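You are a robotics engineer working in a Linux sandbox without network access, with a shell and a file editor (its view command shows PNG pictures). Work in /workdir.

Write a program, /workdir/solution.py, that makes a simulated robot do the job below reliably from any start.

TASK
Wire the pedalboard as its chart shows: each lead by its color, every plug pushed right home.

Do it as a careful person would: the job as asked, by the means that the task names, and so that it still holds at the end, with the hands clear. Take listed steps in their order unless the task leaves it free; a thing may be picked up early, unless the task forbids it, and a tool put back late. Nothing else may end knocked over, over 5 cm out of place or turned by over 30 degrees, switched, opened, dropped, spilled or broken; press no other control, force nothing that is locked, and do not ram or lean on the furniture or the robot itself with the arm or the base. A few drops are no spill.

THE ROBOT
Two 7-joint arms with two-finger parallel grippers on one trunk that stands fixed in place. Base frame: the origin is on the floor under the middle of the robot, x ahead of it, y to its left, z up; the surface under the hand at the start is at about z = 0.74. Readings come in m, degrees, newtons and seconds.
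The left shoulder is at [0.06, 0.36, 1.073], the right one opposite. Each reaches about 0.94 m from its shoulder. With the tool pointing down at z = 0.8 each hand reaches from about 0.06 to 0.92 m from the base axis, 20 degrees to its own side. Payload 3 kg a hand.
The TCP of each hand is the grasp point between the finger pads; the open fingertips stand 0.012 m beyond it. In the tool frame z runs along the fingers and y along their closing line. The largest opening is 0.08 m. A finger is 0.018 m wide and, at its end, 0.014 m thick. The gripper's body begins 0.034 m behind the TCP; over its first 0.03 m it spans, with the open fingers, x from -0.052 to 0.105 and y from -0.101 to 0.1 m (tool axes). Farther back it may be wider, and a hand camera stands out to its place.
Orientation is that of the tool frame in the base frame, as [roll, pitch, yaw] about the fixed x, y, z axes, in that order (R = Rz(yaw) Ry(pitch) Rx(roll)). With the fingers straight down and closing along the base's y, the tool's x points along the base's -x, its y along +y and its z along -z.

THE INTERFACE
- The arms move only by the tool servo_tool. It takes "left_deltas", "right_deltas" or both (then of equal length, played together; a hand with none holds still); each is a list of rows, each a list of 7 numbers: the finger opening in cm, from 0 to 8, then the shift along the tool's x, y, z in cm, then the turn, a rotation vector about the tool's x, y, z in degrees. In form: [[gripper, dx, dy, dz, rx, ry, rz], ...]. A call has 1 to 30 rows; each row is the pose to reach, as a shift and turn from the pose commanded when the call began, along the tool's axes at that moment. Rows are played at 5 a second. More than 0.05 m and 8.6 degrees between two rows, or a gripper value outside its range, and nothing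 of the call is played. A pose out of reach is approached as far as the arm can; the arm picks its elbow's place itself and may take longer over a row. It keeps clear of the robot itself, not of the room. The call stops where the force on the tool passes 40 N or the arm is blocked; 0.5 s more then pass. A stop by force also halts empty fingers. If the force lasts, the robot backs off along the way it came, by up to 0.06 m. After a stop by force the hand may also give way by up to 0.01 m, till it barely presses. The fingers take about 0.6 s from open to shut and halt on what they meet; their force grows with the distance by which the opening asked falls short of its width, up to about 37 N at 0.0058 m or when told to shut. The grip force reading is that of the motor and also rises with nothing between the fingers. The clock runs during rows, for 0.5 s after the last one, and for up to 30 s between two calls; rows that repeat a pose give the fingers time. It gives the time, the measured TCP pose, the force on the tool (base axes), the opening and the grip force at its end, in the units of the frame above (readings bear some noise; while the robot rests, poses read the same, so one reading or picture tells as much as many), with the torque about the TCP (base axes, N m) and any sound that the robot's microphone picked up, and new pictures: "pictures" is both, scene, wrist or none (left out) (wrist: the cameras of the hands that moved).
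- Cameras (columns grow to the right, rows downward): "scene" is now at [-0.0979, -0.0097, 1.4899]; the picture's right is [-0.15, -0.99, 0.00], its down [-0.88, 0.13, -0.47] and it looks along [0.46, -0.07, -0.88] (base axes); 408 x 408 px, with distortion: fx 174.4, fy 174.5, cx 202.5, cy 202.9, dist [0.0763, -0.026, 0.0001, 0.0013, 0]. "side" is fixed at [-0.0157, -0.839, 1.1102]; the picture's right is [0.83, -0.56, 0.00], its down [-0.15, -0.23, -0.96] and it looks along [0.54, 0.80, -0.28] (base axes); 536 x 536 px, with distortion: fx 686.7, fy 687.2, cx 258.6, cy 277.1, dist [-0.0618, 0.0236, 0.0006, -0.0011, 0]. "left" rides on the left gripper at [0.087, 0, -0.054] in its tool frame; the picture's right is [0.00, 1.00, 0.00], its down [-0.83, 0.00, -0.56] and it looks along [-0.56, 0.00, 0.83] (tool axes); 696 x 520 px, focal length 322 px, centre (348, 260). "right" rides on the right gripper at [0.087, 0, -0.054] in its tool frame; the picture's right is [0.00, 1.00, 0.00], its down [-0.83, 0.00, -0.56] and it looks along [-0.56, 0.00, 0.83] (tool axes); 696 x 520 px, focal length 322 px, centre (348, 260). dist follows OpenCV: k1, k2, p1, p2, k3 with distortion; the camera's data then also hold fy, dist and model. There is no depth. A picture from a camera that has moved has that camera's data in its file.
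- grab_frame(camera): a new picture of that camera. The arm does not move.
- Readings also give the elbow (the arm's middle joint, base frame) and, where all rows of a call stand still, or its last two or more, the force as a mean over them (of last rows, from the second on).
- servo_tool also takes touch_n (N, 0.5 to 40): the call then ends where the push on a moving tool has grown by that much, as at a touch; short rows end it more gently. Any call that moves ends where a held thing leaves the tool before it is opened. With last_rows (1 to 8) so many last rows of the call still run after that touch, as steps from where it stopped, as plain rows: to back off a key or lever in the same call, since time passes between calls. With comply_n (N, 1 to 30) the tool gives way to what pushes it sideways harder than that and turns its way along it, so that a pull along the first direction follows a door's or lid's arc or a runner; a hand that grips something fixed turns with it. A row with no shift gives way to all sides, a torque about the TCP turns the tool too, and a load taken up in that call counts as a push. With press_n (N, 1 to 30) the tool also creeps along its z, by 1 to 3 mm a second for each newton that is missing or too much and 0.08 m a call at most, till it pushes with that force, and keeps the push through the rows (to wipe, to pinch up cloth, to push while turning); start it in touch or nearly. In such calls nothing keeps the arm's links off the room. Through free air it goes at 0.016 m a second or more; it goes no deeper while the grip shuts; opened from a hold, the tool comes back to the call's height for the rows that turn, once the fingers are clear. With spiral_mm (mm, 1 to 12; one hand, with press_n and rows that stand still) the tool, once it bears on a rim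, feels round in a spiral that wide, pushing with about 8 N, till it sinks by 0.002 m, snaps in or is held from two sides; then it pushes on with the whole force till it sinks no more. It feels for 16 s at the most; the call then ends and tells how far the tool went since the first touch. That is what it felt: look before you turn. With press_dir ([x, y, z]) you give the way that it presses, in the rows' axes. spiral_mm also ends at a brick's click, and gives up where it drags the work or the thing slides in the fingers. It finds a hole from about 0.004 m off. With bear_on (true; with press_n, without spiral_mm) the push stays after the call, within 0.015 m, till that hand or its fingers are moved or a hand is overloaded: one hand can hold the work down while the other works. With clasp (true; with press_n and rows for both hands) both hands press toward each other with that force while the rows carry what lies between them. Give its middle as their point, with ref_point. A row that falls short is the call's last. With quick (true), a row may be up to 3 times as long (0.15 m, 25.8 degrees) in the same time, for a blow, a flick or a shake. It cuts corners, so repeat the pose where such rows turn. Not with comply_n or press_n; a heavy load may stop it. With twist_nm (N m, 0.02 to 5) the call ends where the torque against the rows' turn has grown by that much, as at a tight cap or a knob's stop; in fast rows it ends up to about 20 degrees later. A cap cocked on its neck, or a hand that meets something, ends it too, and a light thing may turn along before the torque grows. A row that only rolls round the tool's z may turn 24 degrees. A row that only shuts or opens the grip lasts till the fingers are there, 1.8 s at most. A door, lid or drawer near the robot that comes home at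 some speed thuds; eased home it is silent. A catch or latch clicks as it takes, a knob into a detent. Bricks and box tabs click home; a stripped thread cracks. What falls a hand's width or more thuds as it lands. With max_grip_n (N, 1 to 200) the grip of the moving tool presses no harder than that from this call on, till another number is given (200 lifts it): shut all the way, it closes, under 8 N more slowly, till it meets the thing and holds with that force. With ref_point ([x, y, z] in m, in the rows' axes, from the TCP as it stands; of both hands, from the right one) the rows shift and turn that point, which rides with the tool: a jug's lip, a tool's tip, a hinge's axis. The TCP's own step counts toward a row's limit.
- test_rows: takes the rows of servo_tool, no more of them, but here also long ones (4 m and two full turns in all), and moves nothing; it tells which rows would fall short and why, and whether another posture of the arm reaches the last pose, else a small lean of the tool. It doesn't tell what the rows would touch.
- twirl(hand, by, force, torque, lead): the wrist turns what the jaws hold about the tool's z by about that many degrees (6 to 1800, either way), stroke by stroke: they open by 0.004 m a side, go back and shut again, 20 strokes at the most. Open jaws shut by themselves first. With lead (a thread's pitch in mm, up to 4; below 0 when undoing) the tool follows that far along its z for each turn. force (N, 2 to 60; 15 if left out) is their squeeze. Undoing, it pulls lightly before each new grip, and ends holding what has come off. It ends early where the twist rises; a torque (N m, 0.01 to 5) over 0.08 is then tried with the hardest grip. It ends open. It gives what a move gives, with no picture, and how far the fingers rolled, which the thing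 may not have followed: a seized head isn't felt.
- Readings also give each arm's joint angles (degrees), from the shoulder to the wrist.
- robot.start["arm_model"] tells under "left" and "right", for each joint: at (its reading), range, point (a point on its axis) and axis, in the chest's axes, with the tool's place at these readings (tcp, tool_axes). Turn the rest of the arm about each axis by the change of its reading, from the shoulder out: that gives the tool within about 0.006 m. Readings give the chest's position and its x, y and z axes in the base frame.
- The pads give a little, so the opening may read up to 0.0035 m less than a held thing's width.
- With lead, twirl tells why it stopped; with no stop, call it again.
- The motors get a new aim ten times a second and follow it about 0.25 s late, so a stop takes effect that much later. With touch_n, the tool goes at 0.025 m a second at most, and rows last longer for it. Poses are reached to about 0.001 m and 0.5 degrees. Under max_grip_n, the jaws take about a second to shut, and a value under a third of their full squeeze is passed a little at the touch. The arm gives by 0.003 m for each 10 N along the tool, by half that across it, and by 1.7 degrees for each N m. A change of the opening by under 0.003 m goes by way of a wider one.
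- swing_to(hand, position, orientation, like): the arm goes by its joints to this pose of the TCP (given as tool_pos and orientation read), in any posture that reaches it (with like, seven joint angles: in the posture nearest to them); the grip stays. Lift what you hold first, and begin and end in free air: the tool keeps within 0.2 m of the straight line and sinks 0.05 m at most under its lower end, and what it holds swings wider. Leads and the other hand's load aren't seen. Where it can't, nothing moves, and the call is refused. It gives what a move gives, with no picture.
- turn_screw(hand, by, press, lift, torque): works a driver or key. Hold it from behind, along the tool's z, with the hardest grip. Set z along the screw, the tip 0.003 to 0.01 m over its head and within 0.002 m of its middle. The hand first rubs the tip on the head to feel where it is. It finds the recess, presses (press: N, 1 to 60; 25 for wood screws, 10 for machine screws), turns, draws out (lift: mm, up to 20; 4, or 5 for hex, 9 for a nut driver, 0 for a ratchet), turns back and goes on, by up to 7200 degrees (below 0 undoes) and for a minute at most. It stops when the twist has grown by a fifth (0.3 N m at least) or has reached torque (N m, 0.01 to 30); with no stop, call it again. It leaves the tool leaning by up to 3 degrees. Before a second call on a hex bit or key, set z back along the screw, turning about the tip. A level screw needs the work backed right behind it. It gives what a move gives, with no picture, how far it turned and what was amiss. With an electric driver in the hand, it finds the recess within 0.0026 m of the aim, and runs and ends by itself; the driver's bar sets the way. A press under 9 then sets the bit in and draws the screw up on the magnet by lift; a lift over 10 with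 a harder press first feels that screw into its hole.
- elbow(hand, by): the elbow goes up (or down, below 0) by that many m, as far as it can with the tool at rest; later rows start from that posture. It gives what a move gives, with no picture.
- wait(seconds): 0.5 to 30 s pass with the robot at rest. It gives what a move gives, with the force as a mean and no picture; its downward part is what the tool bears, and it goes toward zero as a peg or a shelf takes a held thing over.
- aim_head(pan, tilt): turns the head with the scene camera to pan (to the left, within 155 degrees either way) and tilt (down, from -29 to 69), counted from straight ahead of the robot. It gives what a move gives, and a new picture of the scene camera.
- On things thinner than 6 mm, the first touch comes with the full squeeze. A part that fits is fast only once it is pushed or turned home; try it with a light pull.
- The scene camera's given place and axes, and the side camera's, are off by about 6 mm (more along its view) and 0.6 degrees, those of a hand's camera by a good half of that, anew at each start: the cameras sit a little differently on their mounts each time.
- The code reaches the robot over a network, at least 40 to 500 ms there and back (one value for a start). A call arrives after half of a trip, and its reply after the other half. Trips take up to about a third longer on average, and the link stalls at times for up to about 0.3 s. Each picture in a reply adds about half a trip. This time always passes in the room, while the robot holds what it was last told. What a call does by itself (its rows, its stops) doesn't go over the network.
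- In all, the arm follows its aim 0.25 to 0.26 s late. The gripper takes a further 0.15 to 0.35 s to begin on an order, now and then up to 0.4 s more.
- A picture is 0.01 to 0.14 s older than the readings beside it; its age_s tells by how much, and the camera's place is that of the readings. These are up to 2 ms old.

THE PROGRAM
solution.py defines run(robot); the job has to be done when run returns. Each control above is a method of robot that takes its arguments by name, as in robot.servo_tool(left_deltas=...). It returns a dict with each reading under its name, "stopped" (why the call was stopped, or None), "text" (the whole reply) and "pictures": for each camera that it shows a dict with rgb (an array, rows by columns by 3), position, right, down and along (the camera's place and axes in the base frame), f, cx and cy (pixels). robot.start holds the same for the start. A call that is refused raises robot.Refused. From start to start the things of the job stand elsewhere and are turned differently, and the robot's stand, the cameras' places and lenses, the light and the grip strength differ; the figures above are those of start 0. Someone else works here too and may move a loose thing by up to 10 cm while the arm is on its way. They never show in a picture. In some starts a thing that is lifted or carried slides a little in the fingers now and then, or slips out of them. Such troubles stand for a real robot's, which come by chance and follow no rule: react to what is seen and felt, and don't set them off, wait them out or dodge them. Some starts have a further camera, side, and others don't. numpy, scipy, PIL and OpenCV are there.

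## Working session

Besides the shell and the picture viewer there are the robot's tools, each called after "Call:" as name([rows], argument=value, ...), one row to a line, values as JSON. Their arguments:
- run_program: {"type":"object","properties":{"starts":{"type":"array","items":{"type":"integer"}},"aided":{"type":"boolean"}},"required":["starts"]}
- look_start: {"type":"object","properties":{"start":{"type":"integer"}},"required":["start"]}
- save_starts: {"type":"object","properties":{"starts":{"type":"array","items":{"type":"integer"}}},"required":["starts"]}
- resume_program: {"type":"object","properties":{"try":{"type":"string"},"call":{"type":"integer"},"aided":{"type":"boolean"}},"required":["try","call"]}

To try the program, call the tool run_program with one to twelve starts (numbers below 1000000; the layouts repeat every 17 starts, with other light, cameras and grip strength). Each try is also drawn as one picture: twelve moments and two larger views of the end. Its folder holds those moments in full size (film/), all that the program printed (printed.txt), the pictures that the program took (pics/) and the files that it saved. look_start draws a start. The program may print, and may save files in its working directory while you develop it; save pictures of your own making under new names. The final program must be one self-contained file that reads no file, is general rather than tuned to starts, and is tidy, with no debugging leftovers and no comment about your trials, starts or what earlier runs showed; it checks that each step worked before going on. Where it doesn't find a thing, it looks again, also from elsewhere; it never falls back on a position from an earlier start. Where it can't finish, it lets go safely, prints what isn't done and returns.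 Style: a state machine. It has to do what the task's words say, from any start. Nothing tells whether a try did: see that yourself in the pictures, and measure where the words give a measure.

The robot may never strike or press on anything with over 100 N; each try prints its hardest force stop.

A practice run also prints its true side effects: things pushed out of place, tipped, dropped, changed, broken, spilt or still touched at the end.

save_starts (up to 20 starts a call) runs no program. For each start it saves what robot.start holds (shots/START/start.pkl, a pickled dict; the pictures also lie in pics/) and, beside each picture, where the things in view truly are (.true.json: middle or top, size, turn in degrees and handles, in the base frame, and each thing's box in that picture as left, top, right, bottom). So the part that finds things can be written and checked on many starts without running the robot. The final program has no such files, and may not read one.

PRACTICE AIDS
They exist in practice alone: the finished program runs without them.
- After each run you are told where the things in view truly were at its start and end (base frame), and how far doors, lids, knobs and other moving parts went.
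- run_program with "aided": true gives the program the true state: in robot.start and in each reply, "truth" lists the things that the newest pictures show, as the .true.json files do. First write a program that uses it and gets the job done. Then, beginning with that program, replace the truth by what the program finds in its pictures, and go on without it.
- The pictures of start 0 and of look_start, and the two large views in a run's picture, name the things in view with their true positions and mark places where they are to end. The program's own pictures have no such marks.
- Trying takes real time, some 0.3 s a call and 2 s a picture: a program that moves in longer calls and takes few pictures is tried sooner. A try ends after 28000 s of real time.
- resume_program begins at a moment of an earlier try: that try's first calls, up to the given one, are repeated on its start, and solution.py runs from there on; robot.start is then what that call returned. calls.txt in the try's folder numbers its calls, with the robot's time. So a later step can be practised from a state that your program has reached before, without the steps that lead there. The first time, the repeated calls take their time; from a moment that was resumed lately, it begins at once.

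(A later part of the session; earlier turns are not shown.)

```bash
cd /workdir && cat src/q_job.py
```

```text
# ---------------------------------------------------------------- the job

MOST_SURVEYS = 48
NOTHING_HELD = 0.0005
LINE_UP_GAP = 0.03
AIM_HIGH = 0.0007
INSIDE = 0.0032
MOST_PRESSES = 3
MOST_TRIES = 4
MOST_FRESH_STARTS = 3

# Poses over the board: x, y (for the left hand), z, yaw and tilt.
CALIBRATION_VIEWS = ((-0.07, 0.12, 0.14, 0, 24), (-0.06, 0.10, 0.06, -40, 6), (-0.06, 0.06, 0.06, 40, 6),
                     (-0.04, 0.10, 0.06, 0, -14), (-0.06, 0.10, 0.045, 0, 4))
CHART_VIEWS = ((-0.02, 0.0, 0.33, 0, 28), (0.02, 0.03, 0.27, 0, 38), (-0.02, 0.06, 0.22, 0, 44))
LOOKOUTS = ((-0.085, 0.18, 0.2, 0, -22), (-0.06, 0.14, 0.26, 0, -12), (-0.13, 0.25, 0.16, 0, -26))


class Job:
    """The state machine. Each state is a method that returns the next one, or None at the end."""

    def __init__(self, robot):
        self.arms = Arms(robot)
        self.board = None
        self.jack_z = {}
        self.wiring = {}
        self.plugged = {}
        self.unheard = set()
        self.seen_home = set()
        self.presses = collections.Counter()
        self.tries = collections.Counter()
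        self.fresh_starts = collections.Counter()
        self.begun = None
        self.planner = None
        self.errand = None
        self.failures = []
        self.gone = collections.defaultdict(list)
        self.idle = 0
        self.visits = collections.Counter()

    def run(self):
        state = self.find_board
        while state:
            self.visits[state.__name__] += 1
            dev("== %s t=%.0f" % (state.__name__, self.arms.reading["time"]))  #DEV
            state = state()

    # ------------------------------------------------------------ getting about

    def over_board(self, hand, x, y, z, yaw, tilt):
        return Pose(self.board.to_base([x, y * SIDE[hand], z]), self.board.yaw + yaw * SIDE[hand], tilt)

    def travel(self, hand, goal):
        """Rises straight up, if need be, and goes through free air to the goal."""
        aim = self.arms.aim[hand]
        if np.abs(aim.values - goal.values).max() < 0.004:
            return True
        if aim.position[2] < TRAVEL_Z - 0.005:
            self.arms.move(hand, aim.at_height(TRAVEL_Z), touch_n=10.0)
        return self.arms.swing(hand, goal)

    def park(self, hand):
        return self.travel(hand, Pose(np.array([0.40, 0.70 * SIDE[hand], 1.04]), 0.0))

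    def look_with_both(self, goals):
        """Takes the hands to their goals, the one first that is farther on the other's side, and gives their views."""
        arms = self.arms
        for hand in sorted(HANDS, key=lambda hand: arms.aim[hand].position[1] * SIDE[hand]):
            self.travel(hand, goals[hand])
        arms.opening = {hand: 0.08 for hand in HANDS}
        arms.move_both({hand: [arms.aim[hand]] for hand in HANDS}, look=True)
        return [arms.view(hand) for hand in HANDS]

    def shades(self, view):
        return Shades(view, self.board, dict(self.plugged))

    # ------------------------------------------------------------ the board and its chart

    def find_board(self):
        attempt = self.visits["find_board"] - 1
        if attempt >= 6:
            return self.finish
        x, z = ((0.45, 1.04), (0.38, 1.1), (0.52, 1.0))[attempt % 3]
        views = self.look_with_both({hand: Pose(np.array([x, 0.02 + 0.19 * SIDE[hand], z]), 0.0, 8.0) for hand in HANDS})
        for view in views if not self.wiring else ():
            set_white(view)
        rough = locate_pedals(views)
        if rough is None:
            return self.find_board
        self.board, score = max((match_row(view, rough) for view in views), key=lambda match: match[1])
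        dev("   row %.1f" % score)  #DEV
        return self.survey if self.wiring else self.calibrate

    def calibrate(self):
        """Finds how each hand's camera sits on its mount, and the board's exact pose, from the empty jacks."""
        arms = self.arms
        for hand in HANDS:
            self.park(OTHER[hand])
            views = []
            for place in CALIBRATION_VIEWS:
                arms.move(hand, self.over_board(hand, *place), look=True)
                views.append(arms.view(hand))
            for reach in (0.012, 0.003):
                sightings = [(view, spot_jacks(view, self.board, reach)) for view in views]
                if sum(len(found) for _, found in sightings) < 12:
                    return self.find_board
                self.board, miss = adjust(sightings, self.board, arms.cameras[hand])
            dev(hand, "%.2f" % miss, sum(len(found) for _, found in sightings), self.board.origin * 1000, self.board.yaw, arms.cameras[hand].error[:3] * 1000)  #DEV
            if miss > 0.8:
                return self.find_board
            self.jack_z[hand] = self.board.origin[2]
        return self.study_chart

    def study_chart(self):
        for hand, place in itertools.product(HANDS[::-1], CHART_VIEWS):
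            self.park(OTHER[hand])
            self.travel(hand, self.over_board(hand, *place))
            self.arms.move(hand, look=True)
            self.wiring = read_chart(self.arms.view(hand)) or {}
            if self.wiring:
                return self.survey
        return self.finish

    def follow_board(self, views, reach):
        """Corrects the board's pose by the empty jacks in these views. False if none shows."""
        sightings = [(view, spot_jacks(view, self.board, reach, self.plugged)) for view in views]
        if not any(found for _, found in sightings):
            return False
        board, miss = adjust(sightings, self.board)
        dev("   jacks", [[i for i, _ in found] for _, found in sightings], "%.2f" % miss, (board.origin - self.board.origin) * 1000, "%.2f" % (board.yaw - self.board.yaw))  #DEV
        if miss < 1.5:
            self.board = Board(*board.origin[:2], self.board.origin[2], board.yaw)
        return miss < 1.5

    # ------------------------------------------------------------ choosing the next errand

    def survey(self):
        """Looks the table over from both sides and checks what is plugged in."""
        if self.idle > 2 * len(LOOKOUTS):
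            return self.finish
        views = self.look_with_both({hand: self.over_board(hand, *LOOKOUTS[self.idle % len(LOOKOUTS)]) for hand in HANDS})
        if not self.follow_board(views, 0.008) and not self.idle:
            self.idle += len(LOOKOUTS)
            return self.find_board
        self.planner, self.errand = None, self.check_seats(views)
        if self.visits["survey"] > MOST_SURVEYS:
            return self.finish
        self.planner = Planner(Table([self.shades(view) for view in views]), self.wiring, self.arms.chains, self.failures, self.gone)
        self.errand = self.errand or self.fresh_start() or self.planner.next_errand(self.begun)
        if self.errand:
            self.idle, self.begun, self.seen_home = 0, self.errand.plug.colour, set()
            self.tries[self.begun] += 1
            return self.approach
        self.idle += 1
        return self.finish if len(self.seen_home) == 2 * len(self.wiring) else self.survey

    def check_seats(self, views):
        """Notes which plugs are in their jacks. Gives an errand for one that stands out or was not heard to snap in."""
        outs = {jack: stands_out(views, self.board, jack) for jack in self.plugged}
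        dev("   seats", {jack: None if out is None else round(1000 * out, 1) for jack, out in outs.items()})  #DEV
        for jack in {jack for view in views for jack, _ in spot_jacks(view, self.board, 0.0025)} & set(outs):
            if outs[jack] is None or outs[jack] > 0.006:
                dev("   !! jack", jack, "is empty")  #DEV
                del self.plugged[jack], outs[jack]
                self.seen_home.discard(jack)
        most_presses = MOST_PRESSES * (2 if len(self.plugged) == 2 * len(self.wiring) else 1)
        for jack, out in outs.items():
            shape = JACKS[jack][2]
            if out is not None and out <= shape.play:
                self.seen_home.add(jack)
            if (jack in self.unheard or (out or 0.0) > shape.play) and self.presses[jack] < most_presses:
                self.presses[jack] += 1
                return self.seated_errand(jack, out or 0.0, unplug=self.presses[jack] % MOST_PRESSES == 2)
        return None

    def fresh_start(self):
        """An errand to draw a lead out again and lift it free, if its second plug is hard to get at."""
        for jack, colour in self.plugged.items():
            if self.planner.open_jacks(colour) and self.fresh_starts[colour] < MOST_FRESH_STARTS:
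                if self.tries[colour] >= MOST_TRIES or not self.planner.best_errand(colour, FAIR_COST):
                    self.fresh_starts[colour] += 1
                    return self.seated_errand(jack, 0.0, unplug=True)
        return None

    def seated_errand(self, jack, out, unplug):
        shape = JACKS[jack][2]
        plug = Plug(self.plugged[jack], self.board.to_base([SINKS_IN - shape.body / 2 - out, JACK_Y[jack], 0.0]), self.board.yaw)
        point = plug.along(-0.003)
        grasp = Grasp("seated", plug, point, grasp_pose(self.board, point, plug.yaw, TILTS[0]), 2 * shape.radius + 0.005, 0.003)
        return Errand(min(HANDS, key=lambda hand: self.arms.chains[hand].strain([grasp.pose])), grasp, jack, True, unplug=unplug)

    def failed(self):
        self.failures.append(self.errand)
        return self.withdraw

    # ------------------------------------------------------------ picking a plug up

    def approach(self):
        hand, grasp = self.errand.hand, self.errand.grasp
        dev("  >>", hand, grasp.plug.colour, self.errand.jack, self.errand.direct, plug_text(self.board, grasp.plug), grasp_text(grasp))  #DEV
        self.board = Board(*self.board.origin[:2], self.jack_z[hand], self.board.yaw)
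        above = grasp.pose.at_height(TRAVEL_Z) if grasp.kind == "seated" else top_view(grasp)
        if not (self.park(OTHER[hand]) and self.travel(hand, above)):
            return self.failed
        return {"body": self.measure_plug, "seated": self.take}.get(grasp.kind, self.measure_cable)

    def hover(self, pose, **options):
        aim = self.arms.aim[self.errand.hand]
        return self.arms.move(self.errand.hand, pose.at_height(max(aim.position[2], HOVER_Z)), pose.at_height(HOVER_Z), **options)

    def measure_plug(self):
        """Finds the plug's pose from two close views, and the grasp that suits it."""
        arms, errand, planner = self.arms, self.errand, self.planner
        hand, plug = errand.hand, errand.plug
        arms.move(hand, look=True)
        top = self.shades(arms.view(hand))
        seen = {colour: top.plugs(colour) if known else [] for colour, known in planner.table.plugs.items()}
        near = [found for found in seen[plug.colour] if found.same_as(plug)]
        if not near:
            return self.failed
        found = max(near, key=lambda found: found.score)
        if not self.hover(errand.grasp.pose.shifted(found.centre - plug.centre), look=True):
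            return self.failed
        close = self.shades(arms.view(hand))
        plug = triangulate(replace(found, yaw=plug.yaw + wrap(found.yaw - plug.yaw)), [top, close])
        table = Table([top, close])
        table.plugs = {colour: merge_plugs([found for found in seen[colour] if found.score > 0.7] + known)
                       for colour, known in planner.table.plugs.items()}
        options = [grasp for grasp in planner.ranked(Grasps(plug, table).of_body())
                   if grasp.cost < errand.grasp.cost + 2.5 + 2.0 * planner.setbacks(plug.colour)
                   and abs(grasp.pose.yaw - errand.grasp.pose.yaw) < 45]
        grasp = next((grasp for grasp in options if arms.chains[hand].strain([grasp.pose]) < 1.1), None)
        dev("   fit", plug_text(self.board, plug), grasp and grasp_text(grasp))  #DEV
        if plug.score < 0.5 or not grasp:
            return self.failed
        errand.grasp = grasp
        return self.take

    def measure_cable(self):
        """Checks from above that the cable still lies where it is to be taken."""
        errand, grasp = self.errand, self.errand.grasp
        self.arms.move(errand.hand, look=True)
        table = Table([self.shades(self.arms.view(errand.hand))])
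        shifts = grid(*[np.arange(-0.006, 0.0061, 0.0005)] * 2, [0.0]).reshape(-1, 3)
        shares = table.at(cv2.GaussianBlur(table.lying[grasp.plug.colour], (0, 0), 1.5), grasp.point + shifts)
        best = (shares - 40 * np.linalg.norm(shifts, axis=1)).argmax()
        dev("   cable %.2f" % shares[best], shifts[best] * 1000)  #DEV
        if shares[best] < 0.3:
            return self.failed
        if grasp.kind == "cable":
            errand.grasp = replace(grasp, pose=grasp.pose.shifted(shifts[best]))
        return self.take

    def take(self):
        """Lowers the fingers round the lead and shuts them."""
        arms, errand = self.arms, self.errand
        hand, grasp, plug = errand.hand, errand.grasp, errand.plug
        arms.opening[hand] = grasp.opening
        if not (self.hover(grasp.pose) and arms.settle(hand, grasp.pose.shifted(0.022 * UP), 0.0007, step=0.01, touch_n=6.0)):
            return self.failed
        descent = [arms.aim[hand].shifted(-depth * UP) for depth in np.linspace(0.016, 0.022, 6)]
        arms.move(hand, *descent, step=0.003, rest=1, touch_n=4.0)
        dev("   down", bool(arms.reading["stopped"]), (arms.frame(hand)[0] - grasp.pose.position) * 1000, arms.force(hand))  #DEV
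        too_high = arms.pose(hand).position[2] - grasp.pose.position[2]
        if too_high > 0.0065:
            return self.failed
        if grasp.kind == "rake":
            return self.rake
        if too_high < -0.0003:
            arms.move(hand, arms.aim[hand].shifted(-too_high * UP))
        arms.shut(hand)
        errand.origin = arms.pose(hand)
        depth = (grasp.point - errand.origin.position) @ errand.origin.axes[:, 2]
        errand.hold = np.array([grasp.behind + 0.005 * (grasp.skew / 60) ** 2, 0.0, depth, plug.pitch - errand.origin.tilt])
        dev("   shut %.1f" % (1000 * arms.width(hand)), errand.hold * [1000, 1000, 1000, 1], arms.force(hand))  #DEV
        if grasp.kind == "seated":
            if not self.holds_body():
                return self.release
            return self.unplug if errand.unplug else self.push_home
        if grasp.kind == "body" and NOTHING_HELD < arms.width(hand) < 0.0075:
            errand.hold[0] = plug.shape.body / 2 + plug.shape.cone
        elif not (self.holds_body() if grasp.kind == "body" else NOTHING_HELD < arms.width(hand) < 0.005):
            return self.put_back
        return self.lift if self.holds_body() else self.check_cable

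    def check_cable(self):
        """Raises a pinched cable a little, to see that it is the right one."""
        arms, hand = self.arms, self.errand.hand
        raised = arms.move(hand, arms.aim[hand].shifted(0.02 * UP), step=0.005, touch_n=4.0, look=True)
        return self.lift if raised and pinched_colour(arms.view(hand)) == self.errand.plug.colour else self.put_back

    def holds_body(self):
        return abs(self.arms.width(self.errand.hand) - (2 * self.errand.plug.shape.radius - 0.0011)) < 0.0015

    def rake(self):
        """Draws a lead that lies too near the board away from it."""
        arms, hand = self.arms, self.errand.hand
        arms.move(hand, arms.aim[hand].shifted(-0.07 * self.board.axes[:, 0]), step=0.01, touch_n=8.0)
        arms.move(hand, arms.aim[hand].shifted(0.012 * self.board.axes[:, 0] + 0.004 * UP), step=0.01, touch_n=8.0)
        return self.failed if arms.reading["stopped"] else self.withdraw

    def held_plug(self, pose):
        """Where the plug in the fingers is when the tool has this pose."""
        centre, axis = (pose.axes @ vector for vector in hold_frame(self.errand.hold))
        return replace(self.errand.plug, centre=pose.position + centre, yaw=bearing(axis), pitch=np.degrees(np.arcsin(axis[2])))

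    def lift(self):
        """Draws the pin out from under the board, if it is there, lifts the plug and looks at how it is held."""
        arms, errand = self.arms, self.errand
        hand = errand.hand
        x, y, _ = self.board.to_board(self.held_plug(arms.aim[hand]).tip)
        overhang = 0.052 if any(abs(y - JACK_Y[jack]) < 0.016 for jack in self.plugged) else 0.016
        if self.holds_body() and x > -overhang:
            arms.move(hand, arms.aim[hand].shifted(0.001 * UP - (x + overhang) * self.board.axes[:, 0]), step=0.005, touch_n=6.0)
            errand.origin = arms.pose(hand)
        first = self.planner.other_jack(errand.plug.colour, errand.jack)
        slack = 0.015 * (first in self.plugged and not self.holds_body()) * unit(self.board.jack(first) - arms.aim[hand].position)
        lifted = arms.move(hand, arms.aim[hand].shifted(slack).at_height(CARRY_Z), step=0.01, touch_n=6.0, look=True)
        view = arms.view(hand)
        dev("   lifted", lifted, "%.1f over %.2f" % (1000 * arms.width(hand), over_pads(view, errand.plug.colour)), arms.force(hand))  #DEV
        if arms.width(hand) < NOTHING_HELD:
            return self.failed
        if not lifted or over_pads(view, errand.plug.colour) > 0.25:
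            return self.put_back
        if not self.holds_body():
            return self.lay_down
        measured = self.note_hold(view, 0.8)
        return self.carry if errand.direct and (not measured or self.fit_to_insert()) else self.lay_down

    def note_hold(self, view, least_agreement):
        """Measures how the plug sits in the fingers. False if the picture leaves it in doubt."""
        hold, agreed = measure_hold(view, self.errand.plug.colour, self.errand.hold)
        dev("   hold", hold * [1000, 1000, 1000, 1], "%.2f" % agreed)  #DEV
        if agreed >= least_agreement:
            self.errand.hold = hold
        return agreed >= least_agreement

    def fit_to_insert(self):
        """True if the plug can be pushed home as it is held."""
        errand, shape = self.errand, self.errand.plug.shape
        room = clearance(self.board, set(self.plugged) - {errand.jack}, self.before_jack(-shape.pin), self.arms.width(errand.hand))
        return (length_on_pads(shape, errand.hold) > 0.007 and -30.0 < errand.hold[3] < 8.0 and room > 0.0008
                and self.arms.chains[errand.hand].strain([self.before_jack(0.0)]) < 1.1)

    # ------------------------------------------------------------ putting it down again

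    def convey(self, goal, to_jack=False):
        """Carries the plug to above the goal. False if it snags or slips out."""
        arms, hand = self.arms, self.errand.hand
        start = arms.aim[hand].at_height(CARRY_Z)
        way = self.planner.way(self.errand, start, goal.at_height(CARRY_Z), to_jack)
        arrived = arms.move(hand, start, *way, step=0.02, swing=7.0, touch_n=8.0)
        dev("   conveyed", arrived, "%.1f" % (1000 * arms.width(hand)), arms.force(hand))  #DEV
        return arrived and arms.width(hand) > NOTHING_HELD

    def lay_down(self):
        """Lays the plug on a spot from which it is easier to take."""
        place = self.planner.resting_place(self.errand, self.arms.aim[self.errand.hand])
        if place is None or not self.convey(place):
            return self.put_back
        self.set_down(place)
        return self.withdraw

    def put_back(self):
        arms, errand = self.arms, self.errand
        self.tries[errand.plug.colour] += 1
        if arms.width(errand.hand) > NOTHING_HELD and arms.aim[errand.hand].position[2] > errand.origin.position[2] + 0.003:
            arms.move(errand.hand, errand.origin.at_height(arms.aim[errand.hand].position[2]), step=0.02, swing=7.0, touch_n=8.0)
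            self.set_down(arms.aim[errand.hand].at_height(errand.origin.position[2]))
        else:
            arms.move(errand.hand, opening=errand.grasp.opening, rest=3)
        return self.failed

    def set_down(self, place):
        arms, hand = self.arms, self.errand.hand
        arms.move(hand, place.shifted(0.001 * UP), step=0.005, touch_n=3.0)
        arms.move(hand, opening=arms.width(hand) + 0.012, rest=3)

    def withdraw(self):
        """Raises the empty hand, and sheds any cable that hangs on a finger."""
        arms, hand = self.arms, self.errand.hand
        for twist, aside in ((0.0, 0.0), (50.0, 0.0), (-50.0, 0.04), (-50.0, -0.08), (50.0, 0.04), (0.0, 0.0)):
            if arms.aim[hand].position[2] > TRAVEL_Z - 0.005 and arms.width(hand) > 0.07:
                break
            risen = arms.move(hand, arms.aim[hand].at_height(TRAVEL_Z), step=0.01, touch_n=4.0, look=True)
            over = over_pads(arms.view(hand))
            dev("   risen", risen, "over %.2f" % over)  #DEV
            if risen and over < (0.25 if arms.width(hand) < 0.04 else 0.55):
                break
            slack = arms.aim[hand].shifted(-0.035 * UP if risen else -0.012 * UP)
            high = clearance(self.board, self.plugged, slack, 0.08) > 0.003
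            arms.move(hand, slack, opening=0.08 if high else arms.opening[hand] + 0.003, step=0.01, touch_n=4.0, rest=3)
            shed = replace(slack, yaw=slack.yaw + twist).shifted(aside * slack.axes[:, 1])
            if arms.chains[hand].strain([shed]) < 1.0 and clearance(self.board, self.plugged, shed, arms.opening[hand]) > 0.003:
                arms.move(hand, shed, step=0.01, touch_n=4.0)
        return self.survey

    # ------------------------------------------------------------ plugging it in

    def before_jack(self, gap):
        """The tool's pose that has the pin in line with its jack, its tip this far before the pedal."""
        target = self.board.to_base([-gap, JACK_Y[self.errand.jack], AIM_HIGH])
        pose = Pose(target, self.board.yaw, -self.errand.hold[3])
        return pose.shifted(target - self.held_plug(pose).tip)

    def depth(self):
        return self.board.to_board(self.held_plug(self.arms.pose(self.errand.hand)).tip)[0]

    def carry(self):
        goal = self.before_jack(LINE_UP_GAP)
        return self.line_up if self.convey(goal, True) or self.errand.unplug and self.convey(goal) else self.put_back

    def line_up(self):
        """Brings the pin before its jack and measures both once more."""
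        arms, hand = self.arms, self.errand.hand
        arrived = arms.move(hand, self.before_jack(LINE_UP_GAP), step=0.01, touch_n=8.0, look=True)
        view = arms.view(hand)
        if arms.width(hand) < NOTHING_HELD:
            return self.failed
        self.follow_board([view], 0.004)
        fit = arrived and self.errand.misses < 3 and self.holds_body() and self.note_hold(view, 0.5) and self.fit_to_insert()
        return self.enter if fit else self.give_up_jack

    def give_up_jack(self):
        """Backs away from the jack; with a loose lead so far that its tail has slack, in case it has caught."""
        arms, errand = self.arms, self.errand
        self.failures.append(errand)
        errand.adrift = errand.plug.colour not in self.plugged.values()
        back = -0.07 * errand.adrift * self.board.axes[:, 0]
        arms.move(errand.hand, arms.aim[errand.hand].shifted(back).at_height(CARRY_Z), step=0.01, touch_n=8.0)
        return self.lay_down

    def push(self, depth, force, step):
        arms, hand = self.arms, self.errand.hand
        arms.move(hand, arms.aim[hand].shifted((depth - self.depth()) * self.board.axes[:, 0]), step=step, rest=2, touch_n=force)
        dev("   push", force, (self.board.to_board(self.held_plug(arms.pose(hand)).tip) - [0, JACK_Y[self.errand.jack], 0]) * 1000, arms.force(hand) @ self.board.axes, arms.heard, bool(arms.reading["stopped"]))  #DEV

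    def enter(self):
        """Puts the pin into the jack, feeling round for it if it meets the rim."""
        arms, errand = self.arms, self.errand
        hand, normal = errand.hand, self.board.axes[:, 0]
        if arms.settle(hand, self.before_jack(0.005), 0.0003, step=0.01, touch_n=6.0):
            self.push(max(0.006, errand.plug.shape.pin - 0.011), 8.0, 0.002)
            if arms.reading["stopped"] and self.depth() < 0.008 or self.depth() < INSIDE:
                arms.move(hand, rest=3, press_n=8.0, spiral_mm=5, press_dir=(arms.aim[hand].axes.T @ normal).tolist())
                arms.aim[hand] = arms.pose(hand)
                dev("   spiral %.1f" % (1000 * self.depth()), arms.force(hand) @ self.board.axes, arms.heard)  #DEV
            if self.depth() > INSIDE:
                return self.push_home
        errand.misses += 1
        arms.move(hand, arms.aim[hand].shifted(-(self.depth() + 0.012) * normal), step=0.005)
        return self.line_up

    def push_home(self):
        """Pushes till the plug snaps in or goes no farther, gently first."""
        arms, errand = self.arms, self.errand
        home, snapped = errand.plug.shape.pin + SINKS_IN, "snap" in arms.heard
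        for beyond in (0.0045, 0.001, 0.001, 0.001):
            self.push(max(home, self.depth() + 0.002) + beyond, 30.0, 0.0015)
            snapped = snapped or "snap" in arms.heard
            if snapped or np.linalg.norm(arms.force(errand.hand)) > 24.0 or self.depth() > home + 0.0015:
                break
        if errand.jack not in self.plugged:
            self.plugged[errand.jack], self.tries[errand.plug.colour] = errand.plug.colour, 0
            self.failures = [failure for failure in self.failures if failure.plug.colour != errand.plug.colour]
        self.unheard.discard(errand.jack)
        if errand.grasp.kind != "seated" and not snapped:
            self.unheard.add(errand.jack)
        arms.relax(errand.hand)
        return self.release

    def unplug(self):
        """Draws a plug out of its jack, so that its lead, or whatever is caught behind it, can come free."""
        arms, errand = self.arms, self.errand
        hand, normal = errand.hand, self.board.axes[:, 0]
        arms.move(hand, arms.aim[hand].shifted(-(self.depth() + LINE_UP_GAP) * normal), step=0.004, touch_n=22.0)
        if self.depth() > 0.0 or not self.holds_body():
            arms.relax(hand)
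            return self.release
        del self.plugged[errand.jack]
        errand.origin = arms.aim[hand].shifted(-0.03 * normal - (JACK_HEIGHT - errand.plug.shape.radius) * UP)
        return self.line_up if errand.plug.colour in self.plugged.values() else self.carry

    def release(self):
        self.arms.move(self.errand.hand, opening=2 * self.errand.plug.shape.radius + 0.004, rest=3)
        return self.withdraw

    # ------------------------------------------------------------ the end

    def finish(self):
        for hand in HANDS:
            self.park(hand)
        if not self.wiring:
            print("Not done: nothing is wired, since the board or its chart could not be made out.")
        elif len(self.seen_home) == 2 * len(self.wiring):
            print("The pedalboard is wired as its chart shows.")
        for colour, jacks in self.wiring.items():
            for jack in sorted(set(jacks) - self.seen_home):
                fault = "was not seen to be right home in" if jack in self.plugged else "is not in"
                print("Not done: the %s lead's plug %s the jack %s." % (colour, fault, JACKS[jack][0]))
        return None


def run(robot):
    Job(robot).run()
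```

Call:
run_program(starts=[51,62,84,69,81,70,78,80,74,76])

```text
start 51: the program ran to its end; ended at 1262 s after 405 calls; force stops 0; side effects: none; picture: runs/024_start51/film.png
truly, at the start (base frame, m): orange lead middle [0.287, 0.031, 0.744]; orange plug middle [0.281, 0.156, 0.747], turned 3.0 degrees; orange plug middle [0.292, -0.093, 0.747], turned -178.0 degrees; white lead middle [0.316, -0.12, 0.743]; white plug middle [0.32, 0.051, 0.745], turned 178.0 degrees; white plug middle [0.314, -0.291, 0.745], turned 0.0 degrees; blue lead middle [0.352, -0.054, 0.743]; blue plug middle [0.347, 0.136, 0.747], turned 140.0 degrees; blue plug middle [0.357, -0.243, 0.747], turned 135.0 degrees; red lead middle [0.39, -0.17, 0.743]; red plug middle [0.373, 0.036, 0.745], turned -176.0 degrees; red plug middle [0.408, -0.375, 0.745], turned 6.0 degrees; green lead middle [0.482, -0.056, 0.746]; green plug middle [0.477, 0.069, 0.747], turned 1.0 degrees; green plug middle [0.494, -0.18, 0.747], turned -170.0 degrees; purple lead middle [0.468, -0.186, 0.743]
truly, at the end (base frame, m): orange lead middle [0.461, 0.081, 0.779]; orange plug middle [0.539, 0.101, 0.786], turned -92.0 degrees; orange plug middle [0.536, 0.055, 0.786], turned -95.0 degrees; white lead middle [0.436, -0.047, 0.774]; white plug middle [0.527, 0.025, 0.786], turned 84.0 degrees; white plug middle [0.516, -0.13, 0.786], turned -88.0 degrees; blue lead middle [0.428, -0.088, 0.77]; blue plug middle [0.521, -0.18, 0.786], turned 76.0 degrees; blue plug middle [0.532, -0.006, 0.786], turned 87.0 degrees; red lead middle [0.42, -0.2, 0.76]; red plug middle [0.505, -0.317, 0.786], turned 83.0 degrees; red plug middle [0.519, -0.093, 0.786], turned 87.0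 degrees; green lead middle [0.44, -0.255, 0.781]; green plug middle [0.517, -0.242, 0.786], turned -95.0 degrees; green plug middle [0.514, -0.287, 0.786], turned -93.0 degrees; purple lead middle [0.436, -0.128, 0.762]
The pedalboard is wired as its chart shows.

start 62: the program ran to its end; ended at 1088 s after 345 calls; force stops 0; side effects: none; picture: runs/024_start62/film.png
truly, at the start (base frame, m): orange lead middle [0.405, 0.037, 0.744]; orange plug middle [0.411, 0.162, 0.747], turned -2.0 degrees; orange plug middle [0.397, -0.087, 0.747], turned 176.0 degrees; white lead middle [0.411, -0.158, 0.743]; white plug middle [0.423, 0.013, 0.745], turned 175.0 degrees; white plug middle [0.4, -0.329, 0.745], turned -3.0 degrees; blue lead middle [0.573, -0.034, 0.743]; blue plug middle [0.56, 0.155, 0.747], turned 140.0 degrees; blue plug middle [0.587, -0.223, 0.747], turned 146.0 degrees; red lead middle [0.489, -0.026, 0.743]; red plug middle [0.483, 0.18, 0.745], turned -179.0 degrees; red plug middle [0.496, -0.232, 0.745], turned 3.0 degrees; green lead middle [0.522, 0.004, 0.744]; green plug middle [0.522, 0.129, 0.747], turned 180.0 degrees; green plug middle [0.523, -0.121, 0.747], turned 0.0 degrees; purple lead middle [0.523, -0.174, 0.743]
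truly, at the end (base frame, m): orange lead middle [0.56, 0.064, 0.779]; orange plug middle [0.637, 0.083, 0.786], turned -91.0 degrees; orange plug middle [0.635, 0.038, 0.786], turned -94.0 degrees; white lead middle [0.535, -0.068, 0.771]; white plug middle [0.625, 0.007, 0.785], turned -79.0 degrees; white plug middle [0.616, -0.148, 0.786], turned 87.0 degrees; blue lead middle [0.529, -0.104, 0.766]; blue plug middle [0.631, -0.024, 0.786], turned 84.0 degrees; blue plug middle [0.62, -0.197, 0.786], turned -95.0 degrees; red lead middle [0.52, -0.215, 0.761]; red plug middle [0.605, -0.335, 0.786], turned -78.0 degrees; red plug middle [0.618, -0.11, 0.786], turned 88.0 degrees; green lead middle [0.54, -0.274, 0.78]; green plug middle [0.614, -0.304, 0.786], turned 86.0 degrees; green plug middle [0.617, -0.259, 0.786], turned 86.0 degrees; purple lead middle [0.533, -0.145, 0.766]
The pedalboard is wired as its chart shows.

start 84: the program ran to its end; ended at 1198 s after 389 calls; force stops 0; side effects: none; picture: runs/024_start84/film.png
truly, at the start (base frame, m): orange lead middle [0.448, 0.085, 0.744]; orange plug middle [0.443, 0.21, 0.747], turned 2.0 degrees; orange plug middle [0.45, -0.039, 0.747], turned -179.0 degrees; white lead middle [0.472, -0.087, 0.743]; white plug middle [0.463, 0.084, 0.745], turned -178.0 degrees; white plug middle [0.483, -0.258, 0.745], turned 4.0 degrees; blue lead middle [0.522, 0.089, 0.743]; blue plug middle [0.522, 0.279, 0.747], turned 139.0 degrees; blue plug middle [0.521, -0.1, 0.747], turned 134.0 degrees; red lead middle [0.61, 0.073, 0.743]; red plug middle [0.611, 0.279, 0.745], turned 179.0 degrees; red plug middle [0.61, -0.133, 0.745], turned 1.0 degrees; green lead middle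 [0.566, 0.061, 0.744]; green plug middle [0.567, 0.185, 0.747], turned 179.0 degrees; green plug middle [0.567, -0.064, 0.747], turned 1.0 degrees; purple lead middle [0.585, -0.061, 0.743]
truly, at the end (base frame, m): orange lead middle [0.591, 0.151, 0.78]; orange plug middle [0.668, 0.17, 0.786], turned -92.0 degrees; orange plug middle [0.666, 0.125, 0.786], turned -94.0 degrees; white lead middle [0.568, 0.02, 0.77]; white plug middle [0.657, 0.094, 0.786], turned 87.0 degrees; white plug middle [0.647, -0.061, 0.786], turned 87.0 degrees; blue lead middle [0.56, -0.018, 0.768]; blue plug middle [0.652, -0.11, 0.786], turned -90.0 degrees; blue plug middle [0.662, 0.063, 0.786], turned 87.0 degrees; red lead middle [0.553, -0.126, 0.758]; red plug middle [0.635, -0.248, 0.786], turned 85.0 degrees; red plug middle [0.65, -0.023, 0.786], turned 87.0 degrees; green lead middle [0.57, -0.192, 0.778]; green plug middle [0.648, -0.172, 0.786], turned 85.0 degrees; green plug middle [0.645, -0.218, 0.786], turned -97.0 degrees; purple lead middle [0.566, -0.061, 0.763]
The pedalboard is wired as its chart shows.

start 69: the program ran to its end; ended at 1355 s after 424 calls; force stops 0; side effects: none; picture: runs/024_start69/film.png
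truly, at the start (base frame, m): orange lead middle [0.334, 0.064, 0.744]; orange plug middle [0.341, 0.188, 0.747], turned -3.0 degrees; orange plug middle [0.325, -0.06, 0.747], turned 175.0 degrees; white lead middle [0.37, -0.044, 0.743]; white plug middle [0.376, 0.127, 0.745], turned 177.0 degrees; white plug middle [0.365, -0.215, 0.745], turned -1.0 degrees; blue lead middle [0.396, 0.053, 0.743]; blue plug middle [0.391, 0.242, 0.747], turned 135.0 degrees; blue plug middle [0.402, -0.136, 0.747], turned 146.0 degrees; red lead middle [0.426, -0.039, 0.743]; red plug middle [0.434, 0.167, 0.745], turned 177.0 degrees; red plug middle [0.419, -0.245, 0.745], turned -1.0 degrees; green lead middle [0.465, 0.127, 0.744]; green plug middle [0.472, 0.252, 0.747], turned 177.0 degrees; green plug middle [0.461, 0.003, 0.747], turned -2.0 degrees; purple lead middle [0.468, -0.072, 0.743]
truly, at the end (base frame, m): orange lead middle [0.462, 0.124, 0.78]; orange plug middle [0.533, 0.16, 0.786], turned -79.0 degrees; orange plug middle [0.541, 0.115, 0.786], turned -81.0 degrees; white lead middle [0.466, -0.008, 0.774]; white plug middle [0.538, 0.083, 0.786], turned 96.0 degrees; white plug middle [0.563, -0.071, 0.786], turned -83.0 degrees; blue lead middle [0.466, -0.045, 0.772]; blue plug middle [0.55, 0.054, 0.786], turned -76.0 degrees; blue plug middle [0.577, -0.118, 0.786], turned 102.0 degrees; red lead middle [0.486, -0.164, 0.759]; red plug middle [0.557, -0.033, 0.786], turned -79.0 degrees; red plug middle [0.592, -0.255, 0.786], turned -83.0 degrees; green lead middle [0.515, -0.211, 0.78]; green plug middle [0.587, -0.179, 0.786], turned -80.0 degrees; green plug middle [0.594, -0.224, 0.786], turned 101.0 degrees; purple lead middle [0.484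, -0.087, 0.762]
The pedalboard is wired as its chart shows.

start 81: the program ran to its end; ended at 1193 s after 383 calls; force stops 0; side effects: none; picture: runs/024_start81/film.png
truly, at the start (base frame, m): orange lead middle [0.283, 0.033, 0.744]; orange plug middle [0.275, 0.157, 0.747], turned 4.0 degrees; orange plug middle [0.289, -0.091, 0.747], turned -177.0 degrees; white lead middle [0.399, -0.178, 0.743]; white plug middle [0.303, -0.04, 0.745], turned 40.0 degrees; white plug middle [0.432, -0.338, 0.745], turned 173.0 degrees; blue lead middle [0.34, 0.001, 0.746]; blue plug middle [0.33, 0.19, 0.747], turned 3.0 degrees; blue plug middle [0.329, -0.188, 0.747], turned 175.0 degrees; red lead middle [0.392, -0.087, 0.745]; red plug middle [0.386, 0.118, 0.745], turned -172.0 degrees; red plug middle [0.361, -0.289, 0.745], turned -15.0 degrees; green lead middle [0.42, 0.09, 0.744]; green plug middle [0.426, 0.215, 0.747], turned 177.0 degrees; green plug middle [0.416, -0.034, 0.747], turned -1.0 degrees; purple lead middle [0.465, -0.091, 0.743]
truly, at the end (base frame, m): orange lead middle [0.455, 0.107, 0.781]; orange plug middle [0.529, 0.076, 0.786], turned 35.0 degrees; orange plug middle [0.533, 0.121, 0.786], turned -97.0 degrees; white lead middle [0.428, -0.018, 0.777]; white plug middle [0.505, -0.109, 0.786], turned -96.0 degrees; white plug middle [0.519, 0.046, 0.786], turned -95.0 degrees; blue lead middle [0.417, -0.064, 0.772]; blue plug middle [0.523, 0.014, 0.786], turned -95.0 degrees; blue plug middle [0.507, -0.159, 0.786], turned -95.0 degrees; red lead middle [0.406, -0.173, 0.763]; red plug middle [0.488, -0.296, 0.786], turned -95.0 degrees; red plug middle [0.508, -0.072, 0.786], turned -128.0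 degrees; green lead middle [0.425, -0.232, 0.78]; green plug middle [0.497, -0.266, 0.786], turned 83.0 degrees; green plug middle [0.502, -0.22, 0.786], turned 85.0 degrees; purple lead middle [0.424, -0.105, 0.762]
The pedalboard is wired as its chart shows.

start 70: the program ran to its end; ended at 1293 s after 385 calls; force stops 0; side effects: none; picture: runs/024_start70/film.png
truly, at the start (base frame, m): orange lead middle [0.421, 0.204, 0.744]; orange plug middle [0.42, 0.328, 0.747], turned 1.0 degrees; orange plug middle [0.421, 0.079, 0.747], turned 179.0 degrees; white lead middle [0.488, -0.001, 0.743]; white plug middle [0.477, 0.17, 0.745], turned -177.0 degrees; white plug middle [0.5, -0.172, 0.745], turned 5.0 degrees; blue lead middle [0.53, 0.124, 0.744]; blue plug middle [0.499, 0.311, 0.747], turned 10.0 degrees; blue plug middle [0.56, -0.063, 0.747], turned -172.0 degrees; red lead middle [0.57, -0.034, 0.743]; red plug middle [0.539, 0.17, 0.745], turned -172.0 degrees; red plug middle [0.604, -0.237, 0.745], turned 4.0 degrees; green lead middle [0.567, 0.156, 0.744]; green plug middle [0.568, 0.28, 0.747], turned 179.0 degrees; green plug middle [0.567, 0.031, 0.747], turned 0.0 degrees; purple lead middle [0.55, 0.022, 0.747]
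truly, at the end (base frame, m): orange lead middle [0.558, 0.188, 0.78]; orange plug middle [0.632, 0.21, 0.786], turned -86.0 degrees; orange plug middle [0.635, 0.165, 0.786], turned -88.0 degrees; white lead middle [0.552, 0.046, 0.764]; white plug middle [0.629, 0.133, 0.786], turned 94.0 degrees; white plug middle [0.638, -0.022, 0.786], turned -86.0 degrees; blue lead middle [0.548, 0.014, 0.763]; blue plug middle [0.638, 0.103, 0.786], turned -81.0 degrees; blue plug middle [0.647, -0.071, 0.786], turned -89.0 degrees; red lead middle [0.549, -0.098, 0.764]; red plug middle [0.636, 0.016, 0.786], turned -84.0 degrees; red plug middle [0.649, -0.209, 0.786], turned -88.0 degrees; green lead middle [0.578, -0.161, 0.78]; green plug middle [0.654, -0.178, 0.786], turned -86.0 degrees; green plug middle [0.652, -0.132, 0.786], turned -87.0 degrees; purple lead middle [0.558, -0.033, 0.762]
The pedalboard is wired as its chart shows.

start 78: the program ran to its end; ended at 1482 s after 436 calls; force stops 0; side effects: none; picture: runs/024_start78/film.png
truly, at the start (base frame, m): orange lead middle [0.438, 0.213, 0.744]; orange plug middle [0.431, 0.337, 0.747], turned 4.0 degrees; orange plug middle [0.443, 0.089, 0.747], turned -178.0 degrees; white lead middle [0.452, 0.081, 0.743]; white plug middle [0.464, 0.252, 0.745], turned 177.0 degrees; white plug middle [0.441, -0.09, 0.745], turned -3.0 degrees; blue lead middle [0.482, 0.144, 0.743]; blue plug middle [0.468, 0.333, 0.747], turned 23.0 degrees; blue plug middle [0.494, -0.045, 0.747], turned 173.0 degrees; red lead middle [0.53, 0.189, 0.743]; red plug middle [0.515, 0.394, 0.745], turned -174.0 degrees; red plug middle [0.508, -0.014, 0.745], turned -12.0 degrees; green lead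 middle [0.572, 0.216, 0.744]; green plug middle [0.586, 0.339, 0.747], turned 173.0 degrees; green plug middle [0.561, 0.091, 0.747], turned -4.0 degrees; purple lead middle [0.572, 0.006, 0.743]
truly, at the end (base frame, m): orange lead middle [0.561, 0.299, 0.777]; orange plug middle [0.637, 0.323, 0.786], turned -91.0 degrees; orange plug middle [0.635, 0.278, 0.786], turned -93.0 degrees; white lead middle [0.539, 0.17, 0.772]; white plug middle [0.626, 0.247, 0.786], turned -91.0 degrees; white plug middle [0.62, 0.092, 0.786], turned -93.0 degrees; blue lead middle [0.532, 0.135, 0.769]; blue plug middle [0.626, 0.042, 0.786], turned 73.0 degrees; blue plug middle [0.632, 0.216, 0.786], turned 90.0 degrees; red lead middle [0.527, 0.02, 0.76]; red plug middle [0.622, 0.129, 0.786], turned 86.0 degrees; red plug middle [0.613, -0.095, 0.786], turned -95.0 degrees; green lead middle [0.546, -0.037, 0.785]; green plug middle [0.622, -0.065, 0.786], turned -95.0 degrees; green plug middle [0.623, -0.019, 0.786], turned -92.0 degrees; purple lead middle [0.54, 0.093, 0.764]
The pedalboard is wired as its chart shows.

start 80: the program ran to its end; ended at 1110 s after 373 calls; force stops 0; side effects: none; picture: runs/024_start80/film.png
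truly, at the start (base frame, m): orange lead middle [0.386, 0.096, 0.744]; orange plug middle [0.381, 0.221, 0.747], turned 3.0 degrees; orange plug middle [0.39, -0.028, 0.747], turned -179.0 degrees; white lead middle [0.465, -0.141, 0.744]; white plug middle [0.43, 0.026, 0.745], turned -173.0 degrees; white plug middle [0.484, -0.31, 0.745], turned -2.0 degrees; blue lead middle [0.446, 0.087, 0.744]; blue plug middle [0.453, 0.276, 0.747], turned 173.0 degrees; blue plug middle [0.438, -0.103, 0.747], turned -11.0 degrees; red lead middle [0.468, -0.061, 0.743]; red plug middle [0.49, 0.144, 0.745], turned 171.0 degrees; red plug middle [0.438, -0.265, 0.745], turned -8.0 degrees; green lead middle [0.522, 0.117, 0.744]; green plug middle [0.524, 0.241, 0.747], turned 180.0 degrees; green plug middle [0.518, -0.007, 0.747], turned -3.0 degrees; purple lead middle [0.532, -0.068, 0.743]
truly, at the end (base frame, m): orange lead middle [0.511, 0.177, 0.779]; orange plug middle [0.586, 0.205, 0.786], turned -78.0 degrees; orange plug middle [0.589, 0.16, 0.786], turned -89.0 degrees; white lead middle [0.503, 0.045, 0.769]; white plug middle [0.591, -0.027, 0.786], turned 93.0 degrees; white plug middle [0.583, 0.128, 0.786], turned 95.0 degrees; blue lead middle [0.499, 0.006, 0.769]; blue plug middle [0.592, 0.098, 0.786], turned -82.0 degrees; blue plug middle [0.601, -0.076, 0.786], turned 96.0 degrees; red lead middle [0.503, -0.106, 0.763]; red plug middle [0.601, -0.214, 0.786], turned -39.0 degrees; red plug middle [0.589, 0.011, 0.786], turned 94.0 degrees; green lead middle [0.529, -0.167, 0.783]; green plug middle [0.604, -0.137, 0.786], turned -87.0 degrees; green plug middle [0.607, -0.183, 0.786], turned -88.0 degrees; purple lead middle [0.511,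 -0.033, 0.762]
The pedalboard is wired as its chart shows.

start 74: the program ran to its end; ended at 1590 s after 485 calls; force stops 0; side effects: none; picture: runs/024_start74/film.png
truly, at the start (base frame, m): orange lead middle [0.352, 0.072, 0.745]; orange plug middle [0.353, 0.197, 0.747], turned 179.0 degrees; orange plug middle [0.367, -0.051, 0.747], turned 7.0 degrees; white lead middle [0.337, -0.089, 0.743]; white plug middle [0.322, 0.081, 0.745], turned -176.0 degrees; white plug middle [0.355, -0.26, 0.745], turned 6.0 degrees; blue lead middle [0.4, 0.066, 0.743]; blue plug middle [0.392, 0.255, 0.747], turned 141.0 degrees; blue plug middle [0.409, -0.123, 0.747], turned 137.0 degrees; red lead middle [0.464, 0.063, 0.743]; red plug middle [0.456, 0.269, 0.745], turned -179.0 degrees; red plug middle [0.474, -0.143, 0.745], turned 4.0 degrees; green lead middle [0.506, 0.127, 0.744]; green plug middle [0.502, 0.251, 0.747], turned -178.0 degrees; green plug middle [0.513, 0.003, 0.747], turned 3.0 degrees; purple lead middle [0.489, -0.086, 0.743]
truly, at the end (base frame, m): orange lead middle [0.467, 0.152, 0.777]; orange plug middle [0.539, 0.185, 0.786], turned 93.0 degrees; orange plug middle [0.544, 0.139, 0.786], turned -86.0 degrees; white lead middle [0.46, 0.022, 0.776]; white plug middle [0.539, 0.108, 0.786], turned 94.0 degrees; white plug middle [0.553, -0.047, 0.786], turned -82.0 degrees; blue lead middle [0.459, -0.017, 0.771]; blue plug middle [0.549, 0.078, 0.786], turned -72.0 degrees; blue plug middle [0.564, -0.096, 0.786], turned -86.0 degrees; red lead middle [0.468, -0.13, 0.76]; red plug middle [0.569, -0.234, 0.786], turned -75.0 degrees; red plug middle [0.549, -0.01, 0.786], turned 97.0 degrees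; green lead middle [0.496, -0.184, 0.781]; green plug middle [0.57, -0.157, 0.786], turned 95.0 degrees; green plug middle [0.574, -0.202, 0.786], turned 96.0 degrees; purple lead middle [0.472, -0.042, 0.776]
The pedalboard is wired as its chart shows.

start 76: the program ran to its end; ended at 1072 s after 367 calls; force stops 0; side effects: none; picture: runs/024_start76/film.png
truly, at the start (base frame, m): orange lead middle [0.302, 0.113, 0.744]; orange plug middle [0.308, 0.238, 0.747], turned -2.0 degrees; orange plug middle [0.294, -0.011, 0.747], turned 176.0 degrees; white lead middle [0.319, -0.071, 0.743]; white plug middle [0.325, 0.1, 0.745], turned 177.0 degrees; white plug middle [0.315, -0.242, 0.745], turned -1.0 degrees; blue lead middle [0.354, 0.055, 0.743]; blue plug middle [0.351, 0.244, 0.747], turned 129.0 degrees; blue plug middle [0.357, -0.134, 0.747], turned 149.0 degrees; red lead middle [0.387, -0.01, 0.743]; red plug middle [0.388, 0.196, 0.745], turned 179.0 degrees; red plug middle [0.388, -0.216, 0.745], turned 1.0 degrees; green lead middle [0.417, 0.105, 0.744]; green plug middle [0.418, 0.23, 0.747], turned 179.0 degrees; green plug middle [0.418, -0.019, 0.747], turned 1.0 degrees; purple lead middle [0.443, -0.075, 0.743]
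truly, at the end (base frame, m): orange lead middle [0.408, 0.143, 0.779]; orange plug middle [0.48, 0.176, 0.786], turned -77.0 degrees; orange plug middle [0.486, 0.131, 0.786], turned -83.0 degrees; white lead middle [0.408, 0.011, 0.775]; white plug middle [0.483, 0.1, 0.786], turned 96.0 degrees; white plug middle [0.503, -0.055, 0.786], turned -85.0 degrees; blue lead middle [0.408, -0.03, 0.773]; blue plug middle [0.494, 0.07, 0.786], turned -80.0 degrees; blue plug middle [0.517, -0.102, 0.786], turned 112.0 degrees; red lead middle [0.424, -0.149, 0.761]; red plug middle [0.498, -0.017, 0.786], turned -82.0 degrees; red plug middle [0.528, -0.24, 0.786], turned 101.0 degrees; green lead middle [0.452, -0.194, 0.779]; green plug middle [0.525, -0.164, 0.786], turned -80.0 degrees; green plug middle [0.531, -0.209, 0.786], turned 100.0 degrees; purple lead middle [0.424, -0.067, 0.762]
The pedalboard is wired as its chart shows.
```

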